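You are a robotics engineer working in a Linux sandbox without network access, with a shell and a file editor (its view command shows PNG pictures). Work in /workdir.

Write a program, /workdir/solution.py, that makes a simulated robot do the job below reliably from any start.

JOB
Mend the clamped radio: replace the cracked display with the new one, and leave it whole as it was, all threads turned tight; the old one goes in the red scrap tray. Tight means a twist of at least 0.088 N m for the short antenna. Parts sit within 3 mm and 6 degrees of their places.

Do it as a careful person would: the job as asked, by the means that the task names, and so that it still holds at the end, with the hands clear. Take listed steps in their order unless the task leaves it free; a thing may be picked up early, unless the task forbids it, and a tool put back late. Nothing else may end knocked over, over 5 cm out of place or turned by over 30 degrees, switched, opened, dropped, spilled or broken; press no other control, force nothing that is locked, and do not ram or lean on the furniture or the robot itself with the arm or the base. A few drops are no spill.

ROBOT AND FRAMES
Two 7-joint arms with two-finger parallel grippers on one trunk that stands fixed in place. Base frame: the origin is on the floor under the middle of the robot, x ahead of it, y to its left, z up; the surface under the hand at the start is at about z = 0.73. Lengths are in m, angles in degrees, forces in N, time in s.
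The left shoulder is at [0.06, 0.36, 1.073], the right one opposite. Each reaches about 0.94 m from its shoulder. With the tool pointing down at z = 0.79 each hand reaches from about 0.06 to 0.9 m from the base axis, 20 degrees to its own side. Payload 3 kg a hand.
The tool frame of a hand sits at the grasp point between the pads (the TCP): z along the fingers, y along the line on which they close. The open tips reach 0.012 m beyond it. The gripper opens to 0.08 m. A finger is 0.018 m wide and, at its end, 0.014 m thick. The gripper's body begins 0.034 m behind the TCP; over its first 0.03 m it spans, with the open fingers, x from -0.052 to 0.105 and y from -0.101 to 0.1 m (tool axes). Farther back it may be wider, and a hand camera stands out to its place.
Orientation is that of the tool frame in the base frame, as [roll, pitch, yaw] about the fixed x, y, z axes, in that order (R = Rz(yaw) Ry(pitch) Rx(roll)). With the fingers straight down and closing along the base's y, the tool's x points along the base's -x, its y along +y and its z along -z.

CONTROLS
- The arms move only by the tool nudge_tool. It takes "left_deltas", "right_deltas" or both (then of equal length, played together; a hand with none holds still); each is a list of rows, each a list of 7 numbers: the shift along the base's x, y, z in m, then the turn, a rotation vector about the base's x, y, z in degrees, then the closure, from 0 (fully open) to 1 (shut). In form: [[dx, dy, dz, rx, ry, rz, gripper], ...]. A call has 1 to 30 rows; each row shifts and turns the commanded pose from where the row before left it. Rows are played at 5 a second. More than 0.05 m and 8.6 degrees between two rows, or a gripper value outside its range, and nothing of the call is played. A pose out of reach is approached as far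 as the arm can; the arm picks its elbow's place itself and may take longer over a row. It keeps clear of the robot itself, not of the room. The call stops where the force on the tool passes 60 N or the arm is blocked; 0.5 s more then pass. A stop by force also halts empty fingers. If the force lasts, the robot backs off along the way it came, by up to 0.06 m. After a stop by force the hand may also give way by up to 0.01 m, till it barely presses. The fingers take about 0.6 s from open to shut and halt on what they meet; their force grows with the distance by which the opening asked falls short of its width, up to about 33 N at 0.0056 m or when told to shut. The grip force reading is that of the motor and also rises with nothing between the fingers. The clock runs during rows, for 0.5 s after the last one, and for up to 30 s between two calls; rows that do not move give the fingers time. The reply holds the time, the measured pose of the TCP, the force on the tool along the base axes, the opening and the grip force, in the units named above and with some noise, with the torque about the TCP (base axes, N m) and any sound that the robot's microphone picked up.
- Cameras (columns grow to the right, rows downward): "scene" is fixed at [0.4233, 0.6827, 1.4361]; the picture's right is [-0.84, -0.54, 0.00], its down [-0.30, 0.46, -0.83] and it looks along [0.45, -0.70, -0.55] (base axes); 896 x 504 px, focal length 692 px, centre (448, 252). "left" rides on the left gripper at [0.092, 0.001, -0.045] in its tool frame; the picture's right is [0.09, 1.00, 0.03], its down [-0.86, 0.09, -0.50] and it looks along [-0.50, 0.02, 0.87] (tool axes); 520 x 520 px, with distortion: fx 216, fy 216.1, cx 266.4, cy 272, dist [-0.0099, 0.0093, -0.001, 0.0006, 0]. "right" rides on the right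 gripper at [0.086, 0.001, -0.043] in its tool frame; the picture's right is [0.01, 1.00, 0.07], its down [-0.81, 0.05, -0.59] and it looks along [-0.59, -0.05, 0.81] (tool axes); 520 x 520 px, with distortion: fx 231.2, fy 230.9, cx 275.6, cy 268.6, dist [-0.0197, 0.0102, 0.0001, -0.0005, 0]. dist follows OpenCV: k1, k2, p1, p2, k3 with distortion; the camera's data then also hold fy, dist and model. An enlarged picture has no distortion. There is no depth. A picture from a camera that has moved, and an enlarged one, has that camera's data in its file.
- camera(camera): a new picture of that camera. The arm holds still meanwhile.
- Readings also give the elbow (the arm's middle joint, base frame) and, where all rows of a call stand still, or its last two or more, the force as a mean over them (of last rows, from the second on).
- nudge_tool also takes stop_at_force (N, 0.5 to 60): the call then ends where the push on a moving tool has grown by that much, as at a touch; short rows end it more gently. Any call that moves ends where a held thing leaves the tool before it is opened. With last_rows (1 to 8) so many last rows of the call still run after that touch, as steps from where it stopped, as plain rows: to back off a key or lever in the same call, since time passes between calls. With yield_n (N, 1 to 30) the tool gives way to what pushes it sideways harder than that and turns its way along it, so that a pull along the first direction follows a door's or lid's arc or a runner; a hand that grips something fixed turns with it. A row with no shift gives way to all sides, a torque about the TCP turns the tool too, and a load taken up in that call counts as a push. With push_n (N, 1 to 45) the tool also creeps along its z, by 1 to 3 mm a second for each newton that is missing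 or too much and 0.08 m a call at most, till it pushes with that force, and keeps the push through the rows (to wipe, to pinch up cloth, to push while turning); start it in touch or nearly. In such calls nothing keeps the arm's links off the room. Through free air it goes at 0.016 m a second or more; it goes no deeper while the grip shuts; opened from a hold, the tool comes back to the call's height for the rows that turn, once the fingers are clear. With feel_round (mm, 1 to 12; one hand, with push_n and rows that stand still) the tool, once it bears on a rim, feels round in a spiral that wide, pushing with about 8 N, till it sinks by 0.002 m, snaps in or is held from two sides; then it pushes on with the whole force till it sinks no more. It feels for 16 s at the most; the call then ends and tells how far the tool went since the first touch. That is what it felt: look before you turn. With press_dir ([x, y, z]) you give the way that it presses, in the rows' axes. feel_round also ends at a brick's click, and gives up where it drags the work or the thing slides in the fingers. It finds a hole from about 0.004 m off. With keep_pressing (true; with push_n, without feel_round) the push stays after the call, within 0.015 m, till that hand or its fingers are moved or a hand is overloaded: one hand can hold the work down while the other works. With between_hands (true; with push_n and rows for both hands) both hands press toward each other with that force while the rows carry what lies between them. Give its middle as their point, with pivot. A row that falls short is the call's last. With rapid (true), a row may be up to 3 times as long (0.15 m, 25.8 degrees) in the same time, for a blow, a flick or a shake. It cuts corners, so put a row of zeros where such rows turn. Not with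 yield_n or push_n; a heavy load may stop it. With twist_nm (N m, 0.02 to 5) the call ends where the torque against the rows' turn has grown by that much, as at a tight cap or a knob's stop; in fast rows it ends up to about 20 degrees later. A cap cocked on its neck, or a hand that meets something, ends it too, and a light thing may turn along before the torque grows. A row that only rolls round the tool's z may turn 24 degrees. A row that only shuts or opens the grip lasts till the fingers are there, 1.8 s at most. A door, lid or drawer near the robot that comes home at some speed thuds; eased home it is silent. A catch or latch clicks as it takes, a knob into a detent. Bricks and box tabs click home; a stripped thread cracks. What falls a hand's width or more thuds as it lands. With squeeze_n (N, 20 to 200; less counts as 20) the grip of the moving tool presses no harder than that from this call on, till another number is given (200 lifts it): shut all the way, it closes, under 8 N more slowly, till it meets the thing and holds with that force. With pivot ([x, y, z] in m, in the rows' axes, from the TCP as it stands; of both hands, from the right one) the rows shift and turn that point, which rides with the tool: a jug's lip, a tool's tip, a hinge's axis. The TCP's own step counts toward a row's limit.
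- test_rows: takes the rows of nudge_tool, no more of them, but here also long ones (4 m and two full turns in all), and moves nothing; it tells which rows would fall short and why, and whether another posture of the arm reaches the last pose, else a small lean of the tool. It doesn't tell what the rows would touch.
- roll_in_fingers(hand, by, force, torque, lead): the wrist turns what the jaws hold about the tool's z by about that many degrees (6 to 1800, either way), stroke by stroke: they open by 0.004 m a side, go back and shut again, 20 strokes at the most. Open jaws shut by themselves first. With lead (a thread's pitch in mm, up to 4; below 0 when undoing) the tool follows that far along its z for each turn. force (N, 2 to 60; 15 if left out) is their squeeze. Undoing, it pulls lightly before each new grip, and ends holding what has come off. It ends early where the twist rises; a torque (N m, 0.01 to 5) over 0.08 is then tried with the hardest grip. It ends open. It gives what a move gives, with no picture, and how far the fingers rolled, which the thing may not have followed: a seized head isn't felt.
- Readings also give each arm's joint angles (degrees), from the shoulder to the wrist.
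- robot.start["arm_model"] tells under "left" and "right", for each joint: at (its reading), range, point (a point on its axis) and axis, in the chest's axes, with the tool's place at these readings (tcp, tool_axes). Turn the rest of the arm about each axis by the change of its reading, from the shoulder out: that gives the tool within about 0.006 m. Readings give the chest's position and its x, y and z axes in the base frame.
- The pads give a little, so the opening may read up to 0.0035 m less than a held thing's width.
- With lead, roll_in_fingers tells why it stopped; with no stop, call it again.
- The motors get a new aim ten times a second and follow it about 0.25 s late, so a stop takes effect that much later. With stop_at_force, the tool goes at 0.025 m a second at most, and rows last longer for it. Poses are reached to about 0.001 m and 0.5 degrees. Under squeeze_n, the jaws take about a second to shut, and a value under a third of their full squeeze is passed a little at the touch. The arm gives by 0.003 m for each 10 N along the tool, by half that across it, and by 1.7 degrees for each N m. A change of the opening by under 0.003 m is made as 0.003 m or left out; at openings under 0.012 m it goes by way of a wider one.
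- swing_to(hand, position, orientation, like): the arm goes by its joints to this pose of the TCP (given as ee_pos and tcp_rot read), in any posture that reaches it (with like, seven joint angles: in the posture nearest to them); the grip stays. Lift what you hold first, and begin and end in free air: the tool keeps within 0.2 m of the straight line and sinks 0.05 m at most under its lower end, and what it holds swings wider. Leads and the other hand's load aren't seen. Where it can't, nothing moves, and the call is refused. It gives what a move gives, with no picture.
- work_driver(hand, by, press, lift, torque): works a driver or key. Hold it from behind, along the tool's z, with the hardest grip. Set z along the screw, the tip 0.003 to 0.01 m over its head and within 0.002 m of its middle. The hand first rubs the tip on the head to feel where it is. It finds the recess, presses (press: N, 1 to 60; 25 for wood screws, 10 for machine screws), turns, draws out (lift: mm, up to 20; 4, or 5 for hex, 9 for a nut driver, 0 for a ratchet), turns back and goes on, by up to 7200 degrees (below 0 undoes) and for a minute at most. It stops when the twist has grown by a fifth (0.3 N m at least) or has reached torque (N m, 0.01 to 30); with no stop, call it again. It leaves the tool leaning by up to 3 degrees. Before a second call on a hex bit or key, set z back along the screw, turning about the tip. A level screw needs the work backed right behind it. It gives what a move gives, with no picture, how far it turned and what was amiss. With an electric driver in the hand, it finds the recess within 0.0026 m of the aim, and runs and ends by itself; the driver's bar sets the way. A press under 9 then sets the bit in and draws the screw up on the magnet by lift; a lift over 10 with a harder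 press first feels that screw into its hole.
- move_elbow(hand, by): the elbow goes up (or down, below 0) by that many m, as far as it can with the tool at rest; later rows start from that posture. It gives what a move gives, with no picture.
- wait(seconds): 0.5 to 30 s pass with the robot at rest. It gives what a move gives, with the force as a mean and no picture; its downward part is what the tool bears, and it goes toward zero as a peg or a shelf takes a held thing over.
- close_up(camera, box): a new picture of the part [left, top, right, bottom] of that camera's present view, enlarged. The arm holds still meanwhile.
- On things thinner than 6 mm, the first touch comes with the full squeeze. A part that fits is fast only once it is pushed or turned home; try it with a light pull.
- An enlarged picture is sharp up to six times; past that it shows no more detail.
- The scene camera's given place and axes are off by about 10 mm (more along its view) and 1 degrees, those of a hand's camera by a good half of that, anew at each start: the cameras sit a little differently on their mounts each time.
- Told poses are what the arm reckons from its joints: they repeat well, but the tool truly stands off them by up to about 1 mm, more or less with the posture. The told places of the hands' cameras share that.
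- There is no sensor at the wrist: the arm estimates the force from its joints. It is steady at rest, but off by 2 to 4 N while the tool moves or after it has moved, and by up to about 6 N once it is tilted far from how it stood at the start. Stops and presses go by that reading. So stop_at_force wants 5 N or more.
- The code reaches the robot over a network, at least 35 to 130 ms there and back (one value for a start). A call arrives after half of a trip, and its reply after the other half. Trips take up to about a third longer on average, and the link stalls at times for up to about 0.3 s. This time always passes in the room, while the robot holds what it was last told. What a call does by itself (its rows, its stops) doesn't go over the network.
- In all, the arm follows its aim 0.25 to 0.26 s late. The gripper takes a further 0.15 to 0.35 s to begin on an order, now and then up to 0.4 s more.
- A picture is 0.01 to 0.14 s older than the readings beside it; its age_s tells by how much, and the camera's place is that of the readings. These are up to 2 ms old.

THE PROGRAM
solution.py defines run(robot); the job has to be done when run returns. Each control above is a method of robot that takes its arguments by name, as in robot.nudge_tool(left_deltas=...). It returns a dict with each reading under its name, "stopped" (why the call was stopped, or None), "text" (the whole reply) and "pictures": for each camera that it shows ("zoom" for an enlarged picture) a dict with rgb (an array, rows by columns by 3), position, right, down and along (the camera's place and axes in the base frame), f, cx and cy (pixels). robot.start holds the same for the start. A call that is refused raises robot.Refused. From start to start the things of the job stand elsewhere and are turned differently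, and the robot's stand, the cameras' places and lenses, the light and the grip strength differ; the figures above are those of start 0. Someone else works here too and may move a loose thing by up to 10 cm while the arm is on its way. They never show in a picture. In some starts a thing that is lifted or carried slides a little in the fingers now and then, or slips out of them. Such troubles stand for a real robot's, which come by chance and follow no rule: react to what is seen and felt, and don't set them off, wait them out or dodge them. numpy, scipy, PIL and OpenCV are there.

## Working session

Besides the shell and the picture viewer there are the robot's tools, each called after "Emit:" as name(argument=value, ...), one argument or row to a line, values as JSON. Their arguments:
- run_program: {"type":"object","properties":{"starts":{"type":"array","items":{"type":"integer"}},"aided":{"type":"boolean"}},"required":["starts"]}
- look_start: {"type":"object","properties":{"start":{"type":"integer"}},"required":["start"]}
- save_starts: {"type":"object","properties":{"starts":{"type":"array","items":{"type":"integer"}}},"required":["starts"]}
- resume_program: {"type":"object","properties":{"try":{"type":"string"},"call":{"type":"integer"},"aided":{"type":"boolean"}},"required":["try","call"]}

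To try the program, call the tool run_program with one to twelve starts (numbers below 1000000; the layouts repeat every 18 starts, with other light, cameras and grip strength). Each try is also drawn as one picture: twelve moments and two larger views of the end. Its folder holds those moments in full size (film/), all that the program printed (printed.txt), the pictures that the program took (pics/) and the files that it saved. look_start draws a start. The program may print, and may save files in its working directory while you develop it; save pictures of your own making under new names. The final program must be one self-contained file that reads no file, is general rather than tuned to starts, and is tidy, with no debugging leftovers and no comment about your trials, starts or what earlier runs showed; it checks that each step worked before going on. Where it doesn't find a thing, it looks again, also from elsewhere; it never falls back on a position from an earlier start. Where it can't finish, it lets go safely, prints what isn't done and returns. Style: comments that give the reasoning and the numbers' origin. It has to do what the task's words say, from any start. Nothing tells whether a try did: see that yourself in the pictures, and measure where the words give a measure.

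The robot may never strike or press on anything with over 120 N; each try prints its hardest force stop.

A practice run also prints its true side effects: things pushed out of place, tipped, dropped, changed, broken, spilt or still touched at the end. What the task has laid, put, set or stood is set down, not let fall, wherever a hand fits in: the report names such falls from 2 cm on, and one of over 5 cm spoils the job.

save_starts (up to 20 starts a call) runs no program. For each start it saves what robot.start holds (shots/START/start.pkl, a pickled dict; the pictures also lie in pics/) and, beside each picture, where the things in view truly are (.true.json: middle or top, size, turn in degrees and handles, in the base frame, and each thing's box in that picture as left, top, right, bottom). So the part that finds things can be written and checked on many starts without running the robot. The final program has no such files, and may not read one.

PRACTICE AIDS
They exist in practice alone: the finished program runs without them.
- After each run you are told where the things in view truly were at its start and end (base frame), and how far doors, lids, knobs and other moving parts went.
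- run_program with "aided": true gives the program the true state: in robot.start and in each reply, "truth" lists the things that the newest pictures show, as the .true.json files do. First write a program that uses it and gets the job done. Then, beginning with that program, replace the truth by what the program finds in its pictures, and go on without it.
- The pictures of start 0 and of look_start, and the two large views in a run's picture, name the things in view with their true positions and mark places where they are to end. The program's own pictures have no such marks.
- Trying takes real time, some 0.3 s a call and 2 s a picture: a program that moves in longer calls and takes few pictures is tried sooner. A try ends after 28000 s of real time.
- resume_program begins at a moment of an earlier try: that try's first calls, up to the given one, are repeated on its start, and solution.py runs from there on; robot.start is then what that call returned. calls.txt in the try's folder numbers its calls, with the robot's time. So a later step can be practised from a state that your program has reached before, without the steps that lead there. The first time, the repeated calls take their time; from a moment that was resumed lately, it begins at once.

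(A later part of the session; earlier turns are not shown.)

```bash
cd /workdir && cat src/f_bench.py
```

```text
# ---------------------------------------------------------------------------
# The things on the bench
# ---------------------------------------------------------------------------

class Thing:
    """A shape at the pose T, which is None while it is held or lost."""

    def __init__(self, name, shape, T=None):
        self.name, self.shape, self.T = name, shape, T
        self.felt = False  # whether T is known from setting it down, which is finer than sight
        # Points all over its surface, for keeping clear of it.
        patches = []
        for index, _ in shape.solids:
            for a, b, c in shape.points[index][ConvexHull(shape.points[index], qhull_options="QJ").simplices]:
                steps = np.linspace(0, 1, 2 + int(np.ptp([a, b, c], axis=0).max() / 0.006))
                u, v = grid(steps, steps).T
                patches.append((a + np.outer(u, b - a) + np.outer(v, c - a))[u + v < 1.001])
        skin = np.vstack(patches)
        self.skin = skin[np.unique(np.round(skin / 0.004), axis=0, return_index=True)[1]]

    @property
    def points(self):
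        return apply(self.T, self.shape.points)

    @property
    def middle(self):
        return apply(self.T, self.shape.middle)

    def covers(self, points, margin=0):
        """Which points lie over or under the thing, by more than the margin."""
        if self.T is None:
            return np.zeros(points.shape[:-1], bool)
        sides = ConvexHull(self.points[:, :2]).equations
        return (points[..., :2] @ sides[:, :2].T + sides[:, 2] < -margin).all(-1)

    def resting(self, T, z):
        """T, raised or lowered until the thing rests at the height z."""
        return shifted(T, (z - apply(T, self.shape.points)[:, 2].min()) * Z)

    def squared(self, T, normal):
        """T, turned about the thing's middle until its nearest face lies flat on a plane."""
        axis = max([*T[:3, :3].T, *-T[:3, :3].T], key=lambda axis: axis @ normal)
        middle = apply(T, self.shape.middle)
        turn = unit(np.cross(axis, normal)) * np.degrees(np.arccos(min(1, axis @ normal)))
        return pose(middle, turn) @ shifted(T, -middle)

    def settled(self, T, z):
        return self.resting(self.squared(T, Z), z)

    def turns(self, rough):
        """The ways in which it can rest, centred over the origin."""
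        return [pose(turn=yaw * Z) for yaw in range(0, 180, 10)]


class Part(Thing):
    """A part of the radio: home is its pose there, grip the tool's pose on it for fitting."""

    def __init__(self, name, shape, home, grip, squeeze, parking):
        super().__init__(name, shape, home)
        self.home, self.grip, self.squeeze, self.parking = home, grip, squeeze, parking
        self.round = abs(shape.size[0] - shape.size[1]) < 0.001
        self.fine = max(0.001, shape.size.max() / 70)  # how well its edges fit: sizes are known to 1 or 2 %
        self.done = False  # whether it has been fitted for good

    def turns(self, rough, propped=False):
        """Roughly, a part looks the same from both ends. Propped, it has one edge 1 to 3 cm up."""
        faces = [0 * Y, 90 * Y] if self.round else [0 * Y, 90 * Y, 90 * X, -90 * Y, -90 * X, 180 * X]
        rests = [pose(turn=face) for face in faces[:3 if rough else 6]]
        if propped:
            rests = [pose(turn=np.degrees(np.arcsin(rise / length)) * axis) @ T for T in rests
                     for axis, length in zip((Y, X), abs(apply(T, self.shape.size)))
                     for rise in span(0.03, 0.01) if 0 < abs(rise) < 0.8 * length]
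        turns = [pose(turn=yaw * Z) @ T for T in rests for yaw in range(0, 180 if rough else 360, 12)
                 if not (self.round and yaw and T[2, 2] == 1)]
        return [self.resting(shifted(T, -apply(T, self.shape.middle)), 0) for T in turns]

    def lookalikes(self, T):
        """The other ways round in which it would take up about the same room as at T."""
        size, middle = self.shape.size, self.shape.middle
        turns = ([180 * X, 90 * X, -90 * X, 90 * Y, -90 * Y] if self.round
                 else Rotation.create_group("O").as_rotvec(degrees=True))
        return [self.resting(T @ pose(middle, turn) @ pose(-middle), apply(T, self.shape.points)[:, 2].min())
                for turn in turns if turn.any() and abs(abs(apply(pose(turn=turn), size)) - size).max() < 0.008]

    def judge(self, views, T, lean=0):
        """Fit it to close views; returns the support, the pose and the vote of its marks."""
        _, T, _ = refine(views, self.shape, T, (0.002, 0.002, lean / 2500, lean, lean, 5),
                         self.fine * np.array([3, 2, 1.5]))
        # The views disagree by up to 2 mm, which each is allowed to make up for.
        fits = [refine([view], self.shape, T, (0.001, 0.001, 0, 0, 0, 1), self.fine * np.array([3, 1.5, 1]))
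                for view in views]
        # Scraps of outline and few views make for chance matches.
        shown = [sample(view.usable, view.project(apply(T, self.skin))).mean() for view in views]
        support = np.dot([support for support, *_ in fits], shown) / (sum(shown) + 0.3)
        return support, T, sum(evidence(view, self.shape, A) for view, (_, A, _) in zip(views, fits))

    def way_round(self, views, T, lean=0, margin=0):
        """Judge T and its lookalikes, which have to win by the margin: (support, pose, whether one has)."""
        ways = [self.judge(views, A, lean) for A in (T, *self.lookalikes(T))]
        log("  ways", np.array([s for s, *_ in ways]).round(2), np.array([e for *_, e in ways]).round(1))  # DEV
        return best((0.75 * (1 + len(views)) * support + vote - margin * (n > 0), support, A, n > 0)
                    for n, (support, A, vote) in enumerate(ways))[1:]

    def on_radio(self):
        return self.T is not None and np.linalg.norm((self.T - self.home)[:3, 3] / (1, 1, 30)) < 0.005

    def held(self, grip):
        """Its pose in the tool frame, once the pads have squared and centred it."""
        hold = self.squared(inv(grip), Y)
        return shifted(hold, -apply(hold, self.shape.middle) * Y)

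    def width(self, grip):
        return np.ptp(apply(inv(grip), self.shape.points)[:, 1])

    def opening(self, grip):
        return min(0.08, self.width(grip) + 0.016)


class Bench:
    """Knows where things are, and takes the hands there without touching anything."""

    # Place, yaw and tilt of the left hand for views of the table from all sides it can reach.
    STATIONS = [((0.45, 0.25), -15, 0), ((0.72, 0.25), -70, 0), ((0.66, 0.03), -20, -10),
                ((0.5, 0), 0, 0), ((0.47, -0.22), 20, 0)]

    def __init__(self, robot):
        self.hands = self.right, self.left = Hand(robot, "right"), Hand(robot, "left")
        self.things = []
        self.radio = None  # the pose of its frame, on the table
        self.level = None  # the table's height
        self.table = None
        self.fixtures = np.zeros((0, 3))  # points on the things that have no part in the job
        self.chassis = None
        self.tours = 0
        self.failures = []  # tool poses at which something went wrong
        self.tray = self.add(Thing("scrap tray", tray_shape()))
        walls = self.tray.skin[abs(self.tray.skin[:, :2]).max(1) > 0.0425]
        self.tray.skin = np.vstack([walls, walls * (0.92, 0.92, 1)])  # it is hollow

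    def add(self, thing):
        self.things.append(thing)
        return thing

    def known(self, *but):
        """Points on all the things whose places are known."""
        return np.vstack([apply(t.T, t.skin) for t in self.things if t.T is not None and t not in but])

    def placed_parts(self):
        return [t for t in self.things if isinstance(t, Part) and t.T is not None]

    def distance_to_known(self, points):
        return cKDTree(self.known()[:, :2]).query(points[:, :2])[0]

    def in_tray(self, points):
        return self.tray.covers(points, 0.003)

    def ground(self, points):
        """The points, dropped onto the table, the tray's floor, the clamp or the radio."""
        points = np.array(points, float)
        points[:, 2] = self.level + TRAY_FLOOR * self.in_tray(points)
        for thing in self.things:
            if thing.name in ("chassis", "housing") and thing.T is not None and thing.T[2, 2] > 0.9:
                local = apply(inv(thing.T), points)[:, :2]
                for index, colour in thing.shape.solids:
                    low, high = thing.shape.points[index].min(0), thing.shape.points[index].max(0)
                    if colour:
                        points[((low[:2] < local) & (local < high[:2])).all(1), 2] = thing.T[2, 3] + high[2]
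        return points

    def obstacles(self, *but):
        return cKDTree(np.vstack([self.table.clutter, self.known(*but)]), balanced_tree=False, compact_nodes=False)

    # -- Getting about

    def engage(self, hand):
        """One hand works at a time, while the other rests at its side."""
        for other in self.hands:
            if other is not hand and apart(other.T, other.rest)[0] > 0.02:
                self.travel(other, other.rest)
        if hand and hand.mount is None:
            self.travel(hand, hand.rest)
            hand.calibrate()

    def travel(self, hand, T):
        """Go up, across and down to T, no higher than leaves 2 cm of room.

        A load goes slowly, and keeps low over the open table: should it slip, it has not far to fall.
        """
        load = apply(hand.hold, hand.load.skin) if hand.load else np.zeros((0, 3))
        obstacles = self.table and self.obstacles()

        def cramped(poses, room):
            return hand.room(poses, hand.gap, obstacles, self.level, load) < room if self.table else False

        ends = np.array([hand.aim, T])
        way = np.array(hand.way([at_height(end, 0) for end in ends], 0.018, 7))
        hanging = (way[:, 2, :3] @ load.T).min(1, initial=0)
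        lowest = np.maximum(ends[:, 2, 3].min(), self.level + 0.015 - hanging) if self.table else HIGH
        heights = way[:, 2, 3]
        heights[:] = lowest
        low = heights < HIGH
        while low.any():
            low[low] = cramped(way[low], 0.02)
            heights[low] += 0.01
            low &= heights < HIGH
        raised = np.nonzero(ndimage.binary_dilation(heights > lowest))[0]
        if not hand.load:
            way = np.array([at_height(end, heights.max()) for end in ends])
        elif len(raised):
            heights[raised[0]:raised[-1] + 1] = heights.max()
        way[[0, -1], 2, 3] = np.maximum(way[[0, -1], 2, 3], ends[:, 2, 3])
        if hand.load: log("route", " ".join(f"{h * 100:.0f}" for h in heights - self.level))  # DEV
        hand.move(way[0], *way)  # a move cuts a corner that is given only once
        hand.untwist()
        down = np.array(hand.way([way[-1], T], 0.012, 8))
        tight = down[cramped(down, 0.012)]
        if len(tight):
            hand.go_to_height(min(tight[0][2, 3] + 0.012, way[-1][2, 3]))
            if hand.lower(T[2, 3], step=0.005):
                self.failures.append(T)
                log("blocked", hand.T[2, 3] - T[2, 3], hand.force, hand.room(hand.T[None], hand.gap, obstacles, self.level), hand.q)  # DEV
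                raise Mishap(f"something is in the way of the {hand.side} hand")
        if way[-1][2, 3] > T[2, 3]:
            hand.move(T)

    def tour(self):
        """Stop the left hand at each station; each tour sees things from a little elsewhere."""
        self.engage(self.left)
        aside = 0.02 * (self.tours // 2 % 3) * np.array([-1, 1, 0])
        if self.table:
            aside[1] += np.clip(self.radio[1, 3], 0, 0.16)
        self.tours += 1
        for place, yaw, tilt in self.STATIONS[::1 if self.tours % 2 else -1]:
            self.travel(self.left, tool_pose(aside + (*place, HIGH), yaw, tilt))
            self.left.open(0.08)
            yield self.left

    def circle(self, radio, z, points, margin):
        """Enlarged views of some points from three sides, with the left hand at z over the radio."""
        views = []
        for yaw in heading(radio[:3, 0]) + np.array([40, -35, -100]):
            T = tool_pose((*radio[:2, 3], z), yaw) @ pose(0.05 * X)
            self.left.move(T) if views else self.travel(self.left, T)
            self.left.open(0.08)
            views.append(self.left.zoom(points, margin))
        return views

    def survey(self):
        return keep("survey", [hand.look() for hand in self.tour()])  # DEV
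        return [hand.look() for hand in self.tour()]

    # -- Finding things

    def find_radio(self):
        """Find the radio, which faces the robot; returns its scale and the survey's views."""
        stretches = 0.04 * np.array([(1, 1, 0), (0, 0, 1)])
        places = grid(np.arange(0.35, 0.95, 0.015), span(0.42, 0.015), TABLE + span(0.1, 0.02))
        for _ in range(3):
            shape, views = radio_shape(), self.survey()
            guesses = search(views, shape, [pose(turn=yaw * Z) for yaw in (-30, 0, 30)], places, 0.011, 5, 0.03)
            support, T, scale = best(
                refine(views, shape, narrow(views, shape, T, 0.02, level=False),
                       (0.005, 0.005, 0.005, 0, 0, 5), (0.005, 0.003, 0.002), stretches)
                for _, T in guesses)
            log("radio", round(support, 2), T[:3, 3], scale)  # DEV
            if support < 0.4:
                continue
            shape = shape.scaled(scale)
            top = apply(T, shape.size[2] * Z)
            support, self.radio, rest = refine(self.circle(T, top[2] + 0.04, [top - 0.11 * Z], 0.075), shape, T,
                                               (0.003, 0.003, 0.003, 0, 0, 2), (0.003, 0.0015, 0.001), stretches)
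            log("radio", round(support, 2), self.radio[:3, 3], round(heading(self.radio[:3, 0]), 1), scale * rest)  # DEV
            if support > 0.35:
                self.level = self.radio[2, 3]
                return scale * rest, views
        raise Failed("the radio was not found")

    def find_leaflet(self, views):
        shape = leaflet_shape()
        turns = [pose(turn=(heading(self.radio[:3, 0]) + yaw) * Z) for yaw in span(30, 6)]
        # Its lower edge has bare table in front of it and none behind.
        places = self.table.cells[::2, ::2][self.table.top[::2, ::2]]
        strips = box((-25, 10, 50), span(200, 20), [0])
        weights = np.where(strips[:, 0] < 0, 1, -1)
        scores = np.array([self.table.is_bare(places[:, None] + apply(T, strips)) @ weights for T in turns])
        likely = places[scores.max(0) > 0.7 * scores.max()]
        (_, T), = search(views, shape, turns, likely, 0.012)
        support, T, scale = refine(views, shape, narrow(views, shape, T, 0.015), (0.01, 0.01, 0, 0, 0, 5),
                                   (0.02, 0.01, 0.005, 0.004), 0.1 * np.eye(3))
        log("leaflet", round(support, 2), T[:3, 3], scale)  # DEV
        if support > 0.35:  # else it stays in the table's map, as an unknown thing
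            self.add(Thing("leaflet", shape.scaled(scale), T))

    def on_fixture(self, points):
        return cKDTree(self.fixtures[:, :2]).query(points[..., :2])[0] < 0.009

    def doubt(self, points):
        """What to take off the score of a find where something else stands."""
        others = [part.covers(points) for part in self.placed_parts() if not part.on_radio()]
        return 0.25 * np.any([self.on_fixture(points), *others], axis=0)

    def identify(self, part, views, guess, propped):
        """How well, and in which pose, close views show the part near a guess."""
        near = self.ground(apply(guess, part.shape.middle) + part.fine * grid(span(24, 3), span(24, 3), [0]))
        if propped:
            near[:, 2] = near[:, 2].min()
        starts = search(views, part.shape, part.turns(propped, propped), near, 2 * part.fine, 5, bonus=-self.doubt(near))
        support, T, _ = best(part.judge(views, narrow(views, part.shape, T, 0.004), 5 * propped) for _, T in starts)
        if support > 0.3:
            support, T, _ = part.way_round(views, T, 5 * propped)
        middle = apply(T, part.shape.middle)
        log("  candidate", part.name, round(support, 2), self.doubt(middle), len(views), middle, T[:3, 2], round(heading(T[:3, 1]) - 90))  # DEV
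        return support - self.doubt(middle) - 0.06 * propped, T  # with more freedom, anything fits better

    def guesses(self, thing, views, near, count):
        """Poses at which whole views suggest the thing.

        First come those that match best, lie near a point, cover the table
        and stand apart from the edges of known things.
        """
        places = self.table.suspects()
        places = places[self.distance_to_known(places) > 0.006]
        covered = ~self.table.is_bare(places) & ~self.in_tray(places)
        bonus = (0.25 * covered - self.doubt(places) + 15 * np.minimum(self.distance_to_known(places), 0.022)
                 - 0.6 * np.linalg.norm((places - near)[:, :2], axis=1))
        return [T for _, T in search(views, thing.shape, thing.turns(rough=True), places, 0.004, count, 0.025, bonus)]

    def locate(self, thing, near, views=None):
        """Search the whole table for a thing, and bring the map of the table up to date."""
        thing.T, thing.felt = None, False
        for count, enough in ((5, 0.5), (8, 0.45), (12, 0.35)):
            views = views or self.survey()
            self.table = Table(views, (*self.radio[:2, 3], self.level))
            for part in self.placed_parts():  # a falling part may have knocked others away
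                if self.table.is_bare(apply(part.T, part.skin)).mean() > 0.8:
                    log("gone", part.name)  # DEV
                    part.T = None
            guesses, scale = self.guesses(thing, views, near, count), 1
            if isinstance(thing, Part):
                # Whole views don't show a part on the radio or its clamp: look right below, too.
                guesses.append(pose(self.ground([near])[0] + 0.01 * Z - thing.shape.middle))
                support, T = self.decide(thing, near, guesses, self.inspect(thing, guesses))
            else:
                support, T, scale = best(refine(views, thing.shape, T, (0.005, 0.005, 0, 0, 0, 8),
                                                (0.012, 0.008, 0.004, 0.004), 0.1 * np.eye(3)[:2]) for T in guesses)
                log("tray size", scale * thing.shape.size)  # DEV
            log("locate", thing.name, round(support, 2), T[:3, 3])  # DEV
            if support > enough:
                thing.T, thing.shape, thing.skin = T, thing.shape.scaled(scale), thing.skin * scale
            # Contact shadows make known things look 2 cm wider in the map.
            clutter = self.table.clutter[~self.in_tray(self.table.clutter)]
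            self.table.clutter = clutter[self.distance_to_known(clutter) > np.where(self.on_fixture(clutter), 0.015, 0.025)]
            if thing.T is not None:
                return
            views = None
        raise Failed(f"the {thing.name} was not found")

    def inspect(self, part, guesses):
        """Parts are too small for whole views: enlarge each guess from several stations."""
        close, known = [[] for _ in guesses], cKDTree(self.known())
        for hand in self.tour():
            for T, views in zip(guesses, close):
                point = apply(T, part.shape.middle)
                sight = np.linspace(point, (hand.T @ hand.eye)[:3, 3], 80)[7:]
                if hand.sees(point) and known.query(sight)[0].min() > 0.009:
                    views.append(hand.zoom([point], 0.7 * part.shape.size.max() + 0.02))
        keep("inspect", (part.name, part.shape.points, guesses, close, self.level))  # DEV
        return close

    def decide(self, part, near, guesses, close):
        """The best find; of two displays, the nearer one."""
        found = [(0, guesses[0])]
        for propped in (False, True):
            if best(found)[0] < 0.55:
                found += [self.identify(part, views, T, propped) for T, views in zip(guesses, close) if len(views) > 1]
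        return max(found, key=lambda find: min(find[0], 0.6) - 0.2 * np.linalg.norm(find[1][:2, 3] - near[:2]))

    def find_on_seat(self, part):
        """Tell whether a part sits at its place in the radio, or is caught over it."""
        self.engage(self.left)
        self.left.go_to_height(self.level + 0.32)  # over a housing that stands on the shafts
        rises = grid([0], [0], np.arange(0, self.clear_height(part), 0.0015))
        points = apply(part.home, part.shape.points)
        views = self.circle(self.radio, self.level + 0.32, np.vstack([points, points + rises[-1]]), 0.01)
        keep("seat", (part.name, part.shape.points, part.home, rises, views))  # DEV
        (_, T), = search(views, part.shape, [part.home], rises, 0.0015)
        support, T, _ = refine(views, part.shape, T, (0.002, 0.002, 0.002, 2, 2, 0), (0.003, 0.0015, 0.001))
        log("seat", part.name, round(support, 2), (T - part.home)[:3, 3] * 1000)  # DEV
        if support > 0.45:
            part.T = part.home if apart(T, part.home)[0] < 0.003 else at_height(part.home, T[2, 3])
        return support > 0.45

    def clear_height(self, part):
        """How far over its place a part's foot is 5 mm clear of the shafts' ends."""
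        return self.chassis.points[:, 2].max() + 0.005 - part.home[2, 3]

    def recheck(self, hand, thing):
        """Look once more from close by: the thing is lost unless it is seen about where expected."""
        view = hand.zoom(thing.points, 0.012)
        if hand.load:
            view.hide(apply(hand.T @ hand.hold, hand.load.shape.points))
        keep("still", (thing.name, thing.shape.points, thing.T, view))  # DEV
        small = isinstance(thing, Part)
        spin = 0 if small and thing.round and thing.T[2, 2] ** 2 > 0.5 else 3
        (_, moved), = search([view], thing.shape, [thing.T], grid(*[span(0.008, 0.002)] * 2, [0]), 0.002)
        support, T = confirm(view, thing.shape, (thing.T, moved), (0.002, 0.002, 0, 0, 0, spin),
                             (0.003, 0.0015, 0.001) if small else (0.01, 0.008))
        log("still", thing.name, round(support, 2), (T - thing.T)[:3, 3] * 1000, round(apart(T, thing.T)[1], 1))  # DEV
        if support < 0.38:
            raise Lost(thing, hand)
        if small:
            _, other, flipped = thing.way_round([view], T, margin=0.5)  # about what one plain mark gives
            if flipped:
                thing.T = other
                raise Mishap(f"the {thing.name} lies another way round")
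        if not thing.felt or apart(T, thing.T)[0] > 0.003:
            thing.T = T
```

```bash
cd /workdir && cat src/g_handling.py
```

```text
# ---------------------------------------------------------------------------
# Picking parts up from the table and setting them down
# ---------------------------------------------------------------------------

class Handling(Bench):
    """Chooses among many poses by their cost: 0 is ideal, a few are fair, infinity is impossible."""

    def cost(self, hand, poses, gap, obstacles):
        """The hand wants 25 mm of room; under 7 mm the pictures don't vouch for it."""
        ease = hand.posture(poses)[0]
        room = np.zeros(len(poses))
        room[ease > 0] = hand.room(poses[ease > 0], gap, obstacles, self.level)
        tilt = np.arccos(np.minimum(-poses[:, 2, 2], 1))
        costs = np.interp(room, (0, 0.007, 0.025), (14, 2, 0)) + 0.5 * (1 - ease) + tilt
        for T in self.failures:
            costs += 5 * (abs(poses - T)[:, :2] < (0.15, 0.15, 0.15, 0.015)).all((1, 2))
        return np.where(room > 0.002, costs, np.inf)

    @staticmethod
    def cheapest(hand, poses, costs, after=()):
        """The cheapest (cost, pose) that the arm can come down on, after some other poses."""
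        for k in np.argsort(costs)[:6]:
            way = [shifted(T, up * Z) for T in (*after, poses[k]) for up in (0.1, 0, 0.1)]
            if costs[k] < np.inf and hand.reaches(way):
                return costs[k], poses[k]
        return np.inf, None

    def spots(self, wish, size, *shunned):
        """Free places on the table for a thing, near a point in the radio's frame, and their costs."""
        inner = self.table.inner[::2, ::2]
        cells = self.table.cells[::2, ::2][inner]
        room = cKDTree(self.obstacles().data[:, :2]).query(cells[:, :2])[0] - size[1] / 2
        edge = ndimage.distance_transform_edt(self.table.top, Table.CELL)[::2, ::2][inner]
        costs = (30 * np.maximum(0.05 - room, 0) + 10 * np.maximum(0.14 - edge, 0)
                 + 4 * np.linalg.norm(cells - apply(self.radio, wish), axis=1))
        if size[2] > 0.06:  # it would be in the way of the gripper's bar at work near these things
            for thing in self.things:
                if (thing in shunned or thing.name in ("scrap tray", "new display")) and thing.T is not None:
                    costs += 12 * np.maximum(0.22 - np.linalg.norm(cells - thing.middle, axis=1), 0)
        left, chosen = np.where(room > 0.02, costs, np.inf), []
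        while len(chosen) < 24 and left.min() < np.inf:
            chosen.append(left.argmin())
            left[np.linalg.norm(cells - cells[chosen[-1]], axis=1) < 0.045] = np.inf
        return cells[chosen], costs[chosen] - costs.min()

    @staticmethod
    def stances(part, hold):
        """The ways to set a held part down at the origin, by tilting the tool: (cost, tool, part at rest).

        A part that leans by well under its tipping angle, and so sinks little, settles on that face.
        """
        for tilt in range(-90, 46, 5):
            held = tool_pose((0, 0, 0), 0, tilt) @ hold
            held = part.resting(shifted(held, -apply(held, part.shape.middle)), 0)
            rest = part.settled(held, 0)
            length, _, height = np.ptp(apply(rest, part.shape.points), axis=0)
            lean, tipping = apart(held, rest)[1], np.degrees(np.arctan(length / height))
            if lean < 3:
                yield 0, rest @ inv(hold), rest
            elif lean < 0.6 * tipping and length * np.radians(lean) < 0.015:
                yield 1 + 3 * lean / tipping, held @ inv(hold), rest

    @staticmethod
    def frames(spots):
        """Each spot at every yaw, and the costs to go with them."""
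        places, costs = spots
        yaws = range(0, 360, 15)
        return np.array([pose(place, yaw * Z) for place in places for yaw in yaws]), np.repeat(costs, len(yaws))

    def feel_table(self):
        """Touch a free spot with the shut fingertips; returns its height."""
        hand = self.left
        frames, costs = self.frames(self.spots((-0.13, 0.15, 0), (0.06, 0.06, 0)))
        poses = frames @ tool_pose(TIPS * Z)
        for _ in range(3):
            _, T = self.cheapest(hand, poses, costs + self.cost(hand, poses, 0, self.obstacles()))
            if T is None:
                break
            hand.open(0)
            self.travel(hand, shifted(T, 0.025 * Z))
            if hand.lower(T[2, 3] - 0.015, step=0.003) and hand.T[2, 3] < T[2, 3] + 0.005:
                return hand.T[2, 3] - TIPS
            costs[np.linalg.norm((poses - T)[:, :2, 3], axis=1) < 0.05] = np.inf
        raise Failed("the table was not felt where it was seen")

    def plan(self, part, takes, spots, drawback):
        """The cheapest way to leave a part at one of the spots: (cost, hand, pose to take it, pose to leave it).

        takes lists (cost, hand, tool pose), with None for the pose if the part is already held.
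        drawback gives a further cost for each pose in which the part would be left.
        """
        options = []
        for cost, hand, T in takes:
            for lean_cost, tool, rest in self.stances(part, hand.hold if T is None else part.held(inv(part.T) @ T)):
                # Upright is best and upside down worst; the left hand is the one that fits parts.
                fixed = cost + lean_cost + 8 * (1 - rest[2, 2]) + 0.5 * (hand is self.right)
                options.append((fixed + np.arccos(min(-tool[2, 2], 1)), fixed, hand, T, tool, rest))
        (frames, spot_costs), obstacles = self.frames(spots), self.obstacles(part)
        plan = (np.inf, None, None, None)
        for least, fixed, hand, T, tool, rest in sorted(options, key=lambda option: option[0]):
            if least > plan[0] - 1:
                break
            poses = frames @ tool
            costs = (fixed + spot_costs + abs(hand.posture(poses)[1]) / 1000
                     + self.cost(hand, poses, part.opening(inv(rest) @ tool), obstacles))
            if drawback and costs.min() < plan[0]:
                costs[costs < plan[0]] += drawback(frames[costs < plan[0]] @ rest)
            cost, end = self.cheapest(hand, poses, np.where(costs < plan[0], costs, np.inf), [] if T is None else [T])
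            if end is not None:
                plan = (cost, hand, T, end)
        log("plan", part.name, len(options), round(plan[0], 1))  # DEV
        return plan

    def put_down(self, hand, spots, drawback=None):
        """Set the load down at one of the spots; tells whether the hand can."""
        part, into_tray = hand.load, self.in_tray(spots[0]).any()
        for _ in range(4):
            *_, T = self.plan(part, [(0, hand, None)], spots, drawback)
            if T is None:
                return False
            log("placing", part.name, hand.side, T[:3, 3], hand.coordinates(T)[3:].round())  # DEV
            self.travel(hand, shifted(T, 0.035 * Z))
            distance, angle = hand.check_hold()
            if distance < 0.005 and angle < 3:
                break
        if into_tray:
            self.recheck(hand, self.tray)
        floor = self.level + TRAY_FLOOR * into_tray
        borne = hand.lower(T[2, 3] - 0.015, step=0.003)
        left_at = hand.T @ hand.hold
        log("set down", part.name, round((apply(left_at, part.shape.points)[:, 2].min() - floor) * 1000, 1))  # DEV
        # If it touches early in two places, it is not the places that are wrong but its pose in the fingers.
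        if not hand.balked and (not borne or apply(left_at, part.shape.points)[:, 2].min() > floor + 0.008):
            hand.balked = True
            self.table.clutter = np.vstack([self.table.clutter, apply(part.resting(left_at, floor), part.skin)])
            raise Lost(self.tray, hand) if into_tray else Mishap(f"the place for the {part.name} is not free")
        hand.open(part.width(inv(hand.hold)) + 0.01)
        part.T = part.settled(left_at, floor)
        part.felt = apart(part.T, left_at)[1] < 3
        hand.move(self.over(part, hand.aim))
        self.recheck(hand, part)
        return True

    def park(self, hand):
        if not self.put_down(hand, self.spots(hand.load.parking, hand.load.shape.size)):
            raise Failed(f"there is no room to set the {hand.load.name} down")

    @staticmethod
    def over(part, T):
        """T, raised until the fingertips are 2 cm over the part."""
        return at_height(T, part.points[:, 2].max() + 0.032)

    def grasp(self, hand, part, grip):
        """From over a part, bring the open fingers down on both sides of it and shut them."""
        T = part.T @ grip
        hand.open(part.opening(grip))
        hand.move(self.over(part, T))
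        if hand.lower(T[2, 3], step=0.004):
            if hand.T[2, 3] > T[2, 3] + 0.006:  # else a finger has met a low neighbour, and the grip will do
                raise Lost(part, hand)
            hand.rise(0.001)
        hand.close(part, inv(part.T) @ at_height(T, hand.T[2, 3]))

    def pick(self, hand, part, T):
        grip = inv(part.T) @ T
        log("pick", part.name, hand.side, T[:3, 3], hand.coordinates(T)[3:].round())  # DEV
        self.engage(hand)
        self.travel(hand, self.over(part, T))
        try:
            self.recheck(hand, part)
            self.grasp(hand, part, grip)
        except Lost:
            self.failures.append(T)
            raise
        hand.rise(0.02, 0.007)

    def grips(self, hand, part, skew, obstacles):
        """The (cost, tool pose) pairs that take a resting part, skew degrees off one of its short axes."""
        if part.round and abs(part.T[2, 2]) > 0.9:
            yaws = range(skew, 360, 30)
        else:
            yaws = {heading(axis) + turn + off for axis, length in zip(part.T[:3, :3].T, part.shape.size)
                    if abs(axis[2]) < 0.6 and length < 0.07 for turn in (-90, 90) for off in (-skew, skew)}
        ends = (part.grip[2, 3], part.shape.middle[2], 0.015)[:3 if part.shape.size[2] > 0.07 else 2]
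        places, skin = apply(part.T, np.outer(ends, Z)), apply(part.T, part.skin)
        for place in places:  # the fingertips stay 3 mm over the ground, the gripper's bar 1 cm over the part
            near = skin[np.linalg.norm((skin - place)[:, :2], axis=1) < 0.03, 2]
            place[2] = max(place[2], near.max() - 0.022, skin[:, 2].min() + 0.015)
        itself = cKDTree(skin)
        for yaw in yaws:
            closing = apply(pose(turn=yaw * Z), Y)
            centred = np.unique((places + dot(part.middle - places, closing) * closing * (not skew)).round(4), axis=0)
            poses = np.array([tool_pose(place, yaw, tilt) for place in centred for tilt in range(-60, 31, 10)])
            costs = self.cost(hand, poses, part.opening(inv(part.T) @ poses[0]), obstacles)
            fine = (costs < np.inf) & (hand.room(poses, 0.2, itself, self.level) > 0.002)  # fingers aside
            yield from zip(costs[fine] + skew / 10, poses[fine])

    def takes(self, part, obstacles):
        """The ways to take a resting part, as (cost, hand, tool pose)."""
        takes = []
        for skew in (0, 15, 30):
            if all(cost > 1 + skew / 10 for cost, *_ in takes):
                takes += [(cost, hand, T) for hand in self.hands for cost, T in self.grips(hand, part, skew, obstacles)]
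        return takes

    def hardship(self, part, *without):
        """The least cost of taking a resting part, were some other things not there."""
        return min((cost for cost, *_ in self.takes(part, self.obstacles(part, *without))), default=np.inf)

    def make_room(self, part):
        """Carry off the parts that hem a part in, unless they are as hard to get at."""
        for other in self.placed_parts():
            if other is part or other.on_radio() or np.linalg.norm(other.middle - part.middle) > 0.15:
                continue
            cost = self.hardship(part)
            if cost > 4 and not self.in_tray(other.middle) and max(self.hardship(part, other), self.hardship(other)) < cost - 2:
                log("make room", other.name, cost)  # DEV
                self.carry(other, self.spots(other.parking, other.shape.size, part))

    def carry(self, part, spots, drawback=None):
        """Move a resting part to one of the spots with whichever hand does it best; tells whether one can."""
        self.engage(None)
        keep("bench", self.frozen())  # DEV
        _, hand, T, _ = self.plan(part, self.takes(part, self.obstacles(part)), spots, drawback)
        if hand is None:
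            return False
        self.pick(hand, part, T)
        if not self.put_down(hand, spots, drawback):
            raise Mishap(f"the {part.name} has turned in the fingers")
        return True

    def frozen(self):  # DEV
        hands = {k: {a: b for a, b in vars(v).items() if a not in ("robot", "lens", "load")} for k, v in vars(self).items() if isinstance(v, Hand)}  # DEV
        things = [(type(t).__name__, {**vars(t), "shape": vars(t.shape)}) for t in self.things]  # DEV
        return {"hands": hands, "things": things, "table": vars(self.table), "radio": self.radio, "level": self.level}  # DEV
    # DEV
    def fetch(self, part):
        """Get a part into the left hand, held as for fitting.

        One that lies, is out of reach or is badly turned is first stood up in a free place.
        """
        hand, gap = self.left, part.opening(part.grip)

        def drawback(rests):
            """The cost of the next grip: as for fitting, or slanting from the top of a lying part."""
            if rests[0][2, 2] > 0.9:
                grips = [pose(turn=yaw * Z) @ part.grip for yaw in range(0, 360, 60 if part.round else 360)]
            else:
                place = (*apply(rests[0], part.grip[:3, 3])[:2], self.level + 0.016)
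                grips = [inv(rests[0]) @ tool_pose(place, heading(rests[0][:3, 2]) + yaw, tilt)
                         for yaw, tilt in ((180, 30), (0, -45))]
            return np.min([self.cost(hand, rests @ grip, gap, obstacles) for grip in grips], axis=0, initial=4)

        for _ in range(7):
            self.engage(hand)
            if part.T[2, 2] > 0.9:
                poses = np.array([part.T @ pose(turn=yaw * Z) @ part.grip
                                  for yaw in range(0, 360, 15 if part.round else 360)])
                costs = self.cost(hand, poses, gap, self.obstacles(part))
                costs[1:] += 0.5  # taken as it was set down, it lies in the fingers as it did
                cost, T = self.cheapest(hand, poses, costs)
                if cost < 4:
                    part.T = T @ inv(part.grip)
                    return self.pick(hand, part, T)
            self.make_room(part)
            obstacles = self.obstacles(part)
            if not self.carry(part, self.spots(part.parking, part.shape.size), drawback):
                break
        raise Failed(f"no hand can take the {part.name} as it lies")
```

```bash
cd /workdir && cat src/h_job.py; cat drop.py; cat build.py
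```

```text
# ---------------------------------------------------------------------------
# The repair
# ---------------------------------------------------------------------------

class Repair(Handling):
    PITCH = 0.75  # mm; the antenna's thread
    TIGHT = 0.1  # N m; the 0.088 asked for, and a little for the wrist's rough estimate
    FIRM = 0.14  # N m; a margin on top of that, about where the pads begin to slip

    def __init__(self, robot):
        super().__init__(robot)
        self.parts = {}
        self.missing = {}  # lost things, with the place where each was last

    def look_round(self):
        self.things = [self.tray]
        scale, views = self.find_radio()
        self.table = Table(views, self.radio[:3, 3])
        self.find_leaflet(views)
        # The pictures give the housing's top to 0.5 mm, but the table only to 3 mm.
        whole = self.add(Thing("radio", radio_shape().scaled(scale), self.radio))
        top = self.level + 0.154 * scale[2]
        self.level = self.feel_table()
        log("level", round(self.level, 4), round((top - self.level) / 0.154, 4))  # DEV
        self.radio, scale[2] = at_height(self.radio, self.level), (top - self.level) / 0.154
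        self.things.remove(whole)
        self.model_parts(scale)
        for thing in (self.tray, self.parts["new display"]):
            self.locate(thing, self.radio[:3, 3], views)
        self.fixtures = self.table.clutter

    def model_parts(self, scale):
        self.chassis = self.add(Thing("chassis", chassis_shape().scaled(scale), self.radio))
        layout = radio_parts()
        layout["new display"] = (display_shape(), layout["cracked display"][1])
        for name, (shape, place) in layout.items():
            shape = shape.scaled(scale)
            top = shape.size[2]
            grip, squeeze, parking = {
                # The knobs stand too close for a finger between them: close from front and back.
                "antenna": (tool_pose((0, 0, top - 0.021), -90), 30, (-0.1, 0.22, 0)),
                "knob": (tool_pose((0, 0, 0.014), -90), 200, (0.06, 0.15, 0)),
                "housing": (tool_pose((0, 0, top - 0.012)), 35, (-0.1, 0.1, 0)),
                # 4 mm forward, to keep the fingers off the chassis behind it.
                "display": (tool_pose((-0.004, 0, top - 0.004)), 25, (-0.15, 0, 0)),
            }[name.split()[-1]]
            home = self.radio @ pose(np.array(place) * scale / 1000)
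            self.parts[name] = self.add(Part(name, shape, home, grip, squeeze, parking))
        self.parts["new display"].T = None

    def roll(self, part, by, **options):
        """Turn the antenna in (by above 0) or out; tells why the wrist stopped, if it did."""
        hand = self.left
        hand.load = None
        reply = hand.read(hand.robot.roll_in_fingers(hand=hand.side, by=by, force=40,
                                                     lead=self.PITCH if by > 0 else -self.PITCH, **options))
        log("roll", options, reply.get("fingers rolled"), hand.gap, (hand.T @ hand.hold - part.home)[:3, 3] * 1000)  # DEV
        holding = hand.gap < part.width(part.grip)
        hand.load, hand.closure = (part, 1.0) if holding else (None, 1 - hand.gap / 0.08)
        hand.aim = hand.T
        return reply["stopped"]

    def screw(self, part, way, **options):
        """Roll the held antenna in (way 1) or out (-1) until the wrist stops; tells why it did."""
        hand = self.left
        for _ in range(4):  # a call makes about two and a half turns; the thread has under four
            stopped = self.roll(part, 1800 * way, **options)
            if stopped:
                return stopped
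            # The strokes leave the tool leaning a little: set it straight and grip anew.
            hand.open(part.opening(part.grip))
            hand.move(at_height(part.home @ part.grip, hand.T[2, 3]))
            hand.close(part, inv(hand.hold))
        return "it keeps turning"

    def lift_off(self, part):
        """Take a part off the radio."""
        hand, seated = self.left, part.T is part.home
        self.engage(hand)
        self.travel(hand, self.over(part, part.T @ part.grip))
        before = part.T @ part.grip  # DEV
        self.grasp(hand, part, part.grip)
        hand.move(hand.T)  # the pads have pulled the arm onto the part: follow, so that nothing binds
        log("pulled", part.name, (hand.T - before)[:3, 3] * 1000, turn_between(before, hand.T))  # DEV
        gripped_at = hand.T
        if part.name == "antenna" and "come off" not in self.screw(part, -1):
            hand.open(part.opening(part.grip))
            raise Lost(part, hand)
        # A knob takes up to 42 N, under which the arm gives by up to 25 mm.
        clear = (part.home @ inv(hand.hold))[2, 3] + self.clear_height(part) + 0.02
        if hand.go_to_height(clear, 0.004, stop_at_force=55):
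            hand.open(part.opening(part.grip))
            raise Lost(part, hand)
        # How it lies in the fingers tells its place in the radio more finely than the survey did.
        distance, angle = hand.check_hold()
        if seated and distance < 0.003 and angle < 3:  # else it has slid since
            part.home = gripped_at @ hand.hold

    def take_off(self, name):
        if self.parts[name].on_radio():
            self.lift_off(self.parts[name])
            self.park(self.left)

    def scrap(self):
        part, hand = self.parts["cracked display"], self.left
        offsets = grid(span(0.018, 0.018), span(0.018, 0.018), [TRAY_FLOOR])
        spots = apply(self.tray.T, offsets), 30 * np.linalg.norm(offsets[:, :2], axis=1)
        if part.on_radio():
            self.lift_off(part)
            self.parts["new display"].home = part.home
            if self.put_down(hand, spots):
                return
            self.park(hand)
        if self.in_tray(part.middle):  # it has fallen in: set it down properly, if the fingers fit beside it
            if self.hardship(part) > 4 or not self.carry(part, spots):
                print("The cracked display has fallen into the tray and stays as it lies.")
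            return
        self.make_room(part)
        for _ in range(3):
            if self.carry(part, spots):
                return
            if not self.carry(part, self.spots(part.parking, part.shape.size)):
                break
        raise Failed("no hand can bring the cracked display to the tray")

    def slide_on(self, part, short):
        """Lower the held part until it is no more than short over its place.

        The fits leave 0.5 mm of play. Where the part catches, it is lifted a little
        and tried again close to where it sank deepest, since its edges are bevelled.
        """
        hand = self.left
        over = shifted(part.home, (self.clear_height(part) + 0.01) * Z)
        self.travel(hand, over @ inv(hand.hold))
        for tries in (7, 19, 37):
            hand.check_hold()
            distance, angle = apart(inv(hand.hold), part.grip)
            if distance > 0.006 or angle > 8:  # held like this, a finger would meet the radio
                raise Mishap(f"the {part.name} has slid in the fingers")
            T, z = part.home @ inv(hand.hold), (over @ inv(hand.hold))[2, 3] - 0.005
            untried = np.vstack([np.zeros(3), *(turned([(0.8 * ring, 0)], 6 * ring) for ring in range(1, 5))])
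            deepest = np.array([0, 0, np.inf])
            for _ in range(tries):
                k = np.linalg.norm(untried[:, :2] - 0.8 * deepest[:2], axis=1).argmin()
                hand.move(at_height(shifted(T, untried[k]), z))
                borne = hand.lower(T[2, 3] - 0.008, step=0.003)
                reached = (hand.T - T)[:3, 3]
                log("slide", part.name, (untried[k, :2] * 1000).round(1), (reached * 1000).round(1))  # DEV
                if borne and reached[2] < short:
                    return
                untried, deepest = np.delete(untried, k, 0), min(deepest, reached, key=lambda place: place[2])
                z = hand.T[2, 3] + 0.004
                hand.go_to_height(z)
            hand.go_to_height((over @ inv(hand.hold))[2, 3], 0.005)
        raise Mishap(f"the {part.name} does not go on")

    def press_home(self, part):
        """Push a knob down with the shut fingertips until it is heard to snap."""
        hand = self.left
        above = self.over(part, part.home @ part.grip)
        for force in (48, 55):
            if "snap" in hand.heard:
                break
            hand.move(above)
            hand.open(0)
            hand.go_to_height(above[2, 3] - 0.012)
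            hand.rise(-0.048, 0.002, stop_at_force=force)
            log("press", part.name, force, round((hand.T[2, 3] - above[2, 3] + 0.02) * 1000, 1), hand.force[2])  # DEV
            hand.go_to_height(above[2, 3])
        if "snap" not in hand.heard:
            raise Lost(part, hand)

    def put_on(self, name):
        part, hand = self.parts[name], self.left
        if part.done and part.T is part.home:
            return
        if part.T is None:
            self.locate(part, apply(self.radio, part.parking))
        self.lift_off(part) if part.on_radio() else self.fetch(part)
        hand.heard = ""
        self.slide_on(part, 0.0055 if part.round else 0.003)
        if name == "antenna":
            if "torque asked" not in self.screw(part, 1, torque=self.TIGHT):
                hand.open(part.opening(part.grip))
                raise Lost(part, hand)
            self.roll(part, 60, torque=self.FIRM)
        hand.go_to_height(hand.T[2, 3])  # end any push first, or the hand would jump
        hand.open(part.opening(part.grip))
        part.T, part.felt = part.home, True
        hand.go_to_height(self.over(part, hand.T)[2, 3], 0.01)
        if name.endswith("knob"):
            self.press_home(part)
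        part.done = True
        self.recheck(hand, part)

    def recover(self, mishap):
        """Put down what is held, and find what has gone missing."""
        log("RECOVER", mishap)  # DEV
        if isinstance(mishap, Lost):
            self.missing[mishap.thing] = mishap.near
        for hand in self.hands:
            if hand.load:
                self.park(hand)
        for thing, near in list(self.missing.items()):
            thing.T = None
            at_radio = isinstance(thing, Part) and np.linalg.norm((near - self.radio[:3, 3])[:2]) < 0.06
            if not (at_radio and self.find_on_seat(thing)):
                self.locate(thing, near)
            del self.missing[thing]
        for part in self.parts.values():
            if part.T is None:
                with contextlib.suppress(Failed):  # it may yet turn up from under another part
                    self.locate(part, apply(self.radio, part.parking))

    def persist(self, step, *names):
        mishap = None
        for _ in range(8):
            try:
                if mishap:
                    self.recover(mishap)
                return step(*names)
            except Mishap as error:
                mishap = error
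        raise Failed(f"{mishap}, also after trying again")

    def withdraw(self):
        """Set down what is held and take the hands away."""
        for hand in self.hands:
            if hand.load:
                with contextlib.suppress(Lost):
                    self.park(hand)
        self.engage(None)

    def steps(self):
        """Stripping, and then building up in the leaflet's order."""
        outer = ["antenna", "volume knob", "channel knob", "housing"]
        return [("find the radio, the tray and the new display", self.look_round),
                *[(f"take off the {name}", self.take_off, name) for name in outer],
                ("put the cracked display in the tray", self.scrap),
                *[(f"fit the {name}", self.put_on, name) for name in ["new display", *outer[::-1]]],
                ("take the hands away", self.withdraw)]


def run(robot):
    repair = Repair(robot)
    steps = repair.steps()
    for n, (_, *step) in enumerate(steps):
        try:
            log("=====", _)  # DEV
            repair.persist(*step)
        except (Failed, robot.Refused) as error:
            with contextlib.suppress(Failed, Mishap, robot.Refused):
                repair.withdraw()
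            print(f"Stopped: {error}. Not done: " + "; ".join(what for what, *_ in steps[n:]))
            return
    print("The radio is mended.")


# ---- practice only: let go of parts on purpose, to exercise the recovery
TRUTH, GONE = {}, set()
_read, _play, _close, _locate = Hand.read, Hand.play, Hand.close, Bench.locate
def truth(name):
    t = TRUTH.get({"housing": "radio housing", "antenna": "short antenna"}.get(name, name))
    return t and (t["centre"], t.get("tilt"), t.get("yaw"), t.get("foot_top_z"), t["when"])
def read(self, reply):
    for t in reply.get("truth") or []:
        TRUTH[t["name"]] = {**t, "when": reply.get("time_s")}
    return _read(self, reply)
def close(self, part, grip):
    self.budget = None
    _close(self, part, grip)
    first = part.name not in TAKEN; TAKEN.add(part.name)
    if part.name not in DROPPED and ("display" in part.name or not first or RNG.random() < 0.5):
        self.budget = RNG.uniform(0.03, 0.45) if part.name == "housing" else RNG.uniform(0.02, 0.36) if "display" in part.name else RNG.uniform(0.02, 0.33)
def play(self, rows, **options):
    if self.load and getattr(self, "budget", None) is not None:
        way = np.cumsum(np.linalg.norm(np.array(rows)[:, :3], axis=1))
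        if way[-1] > self.budget and (not options or rows[0][2] > 0):
            k = int(np.searchsorted(way, self.budget)); part = self.load; self.budget = None
            self.load = None
            side = self.side + "_deltas"
            first = self.deltas(rows[:k])[side]
            self.closure = max(0, 1 - (self.gap + 0.012) / 0.08)
            both = first + self.deltas(list(rows[k:k + 2]) + [np.zeros(6)])[side]
            if len(both) > 30:
                self.robot.nudge_tool(**{side: both[:-15][:30]})
                if both[30:-15]: self.robot.nudge_tool(**{side: both[30:-15]})
                both = both[-15:]
            self.read(self.robot.nudge_tool(**{side: both}))
            DROPPED.add(part.name); self.aim = self.T
            log("DROP", part.name, self.T[:3, 3])
            raise Lost(part, self)
        self.budget -= way[-1]
    return _play(self, rows, **options)
def locate(self, thing, near, views=None):
    keep("bench", self.frozen()); keep("near", near)
    try:
        _locate(self, thing, near, views)
    finally:
        log("TRUTH", thing.name, truth(thing.name), "found", None if thing.T is None else thing.middle)
        keep("truth", (thing.name, truth(thing.name)))
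Hand.read, Hand.play, Hand.close, Bench.locate = read, play, close, locate
TAKEN, LAST = set(), None
def run(robot):
    global RNG, DROPPED
    RNG, DROPPED = np.random.default_rng(int(robot.start["pictures"]["left"]["rgb"].sum())), set()
    repair = Repair(robot)
    for what, *step in repair.steps()[:LAST]:
        try:
            log("=====", what)
            if len(step) > 1 and step[1] in GONE: continue
            repair.persist(*step)
            if LAST == 6 and what.startswith("take off"):
                part = repair.parts[step[1]]
                repair.persist(lambda: (repair.fetch(part), repair.park(repair.left)))
                log("PARKED", part.name, truth(part.name), part.middle)
        except (Failed, robot.Refused) as error:
            log("FAILED", what, error); print("FAILED", error)
            GONE.update(t.name for t in repair.missing); repair.missing.clear()
            with contextlib.suppress(Failed, Mishap, robot.Refused):
                repair.withdraw()
import glob,sys
s=''.join(open(f).read() for f in sorted(glob.glob('/workdir/src/*.py')))
if 'final' in sys.argv: s=''.join(l for l in s.splitlines(True) if not l.rstrip().endswith('# DEV'))
for a in sys.argv[1:]:
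    if a.endswith('.py'): s+='\n\n'+open(a).read()
compile(s,'solution.py','exec'); open('/workdir/solution.py','w').write(s); print(len(s.splitlines()),'lines')
```

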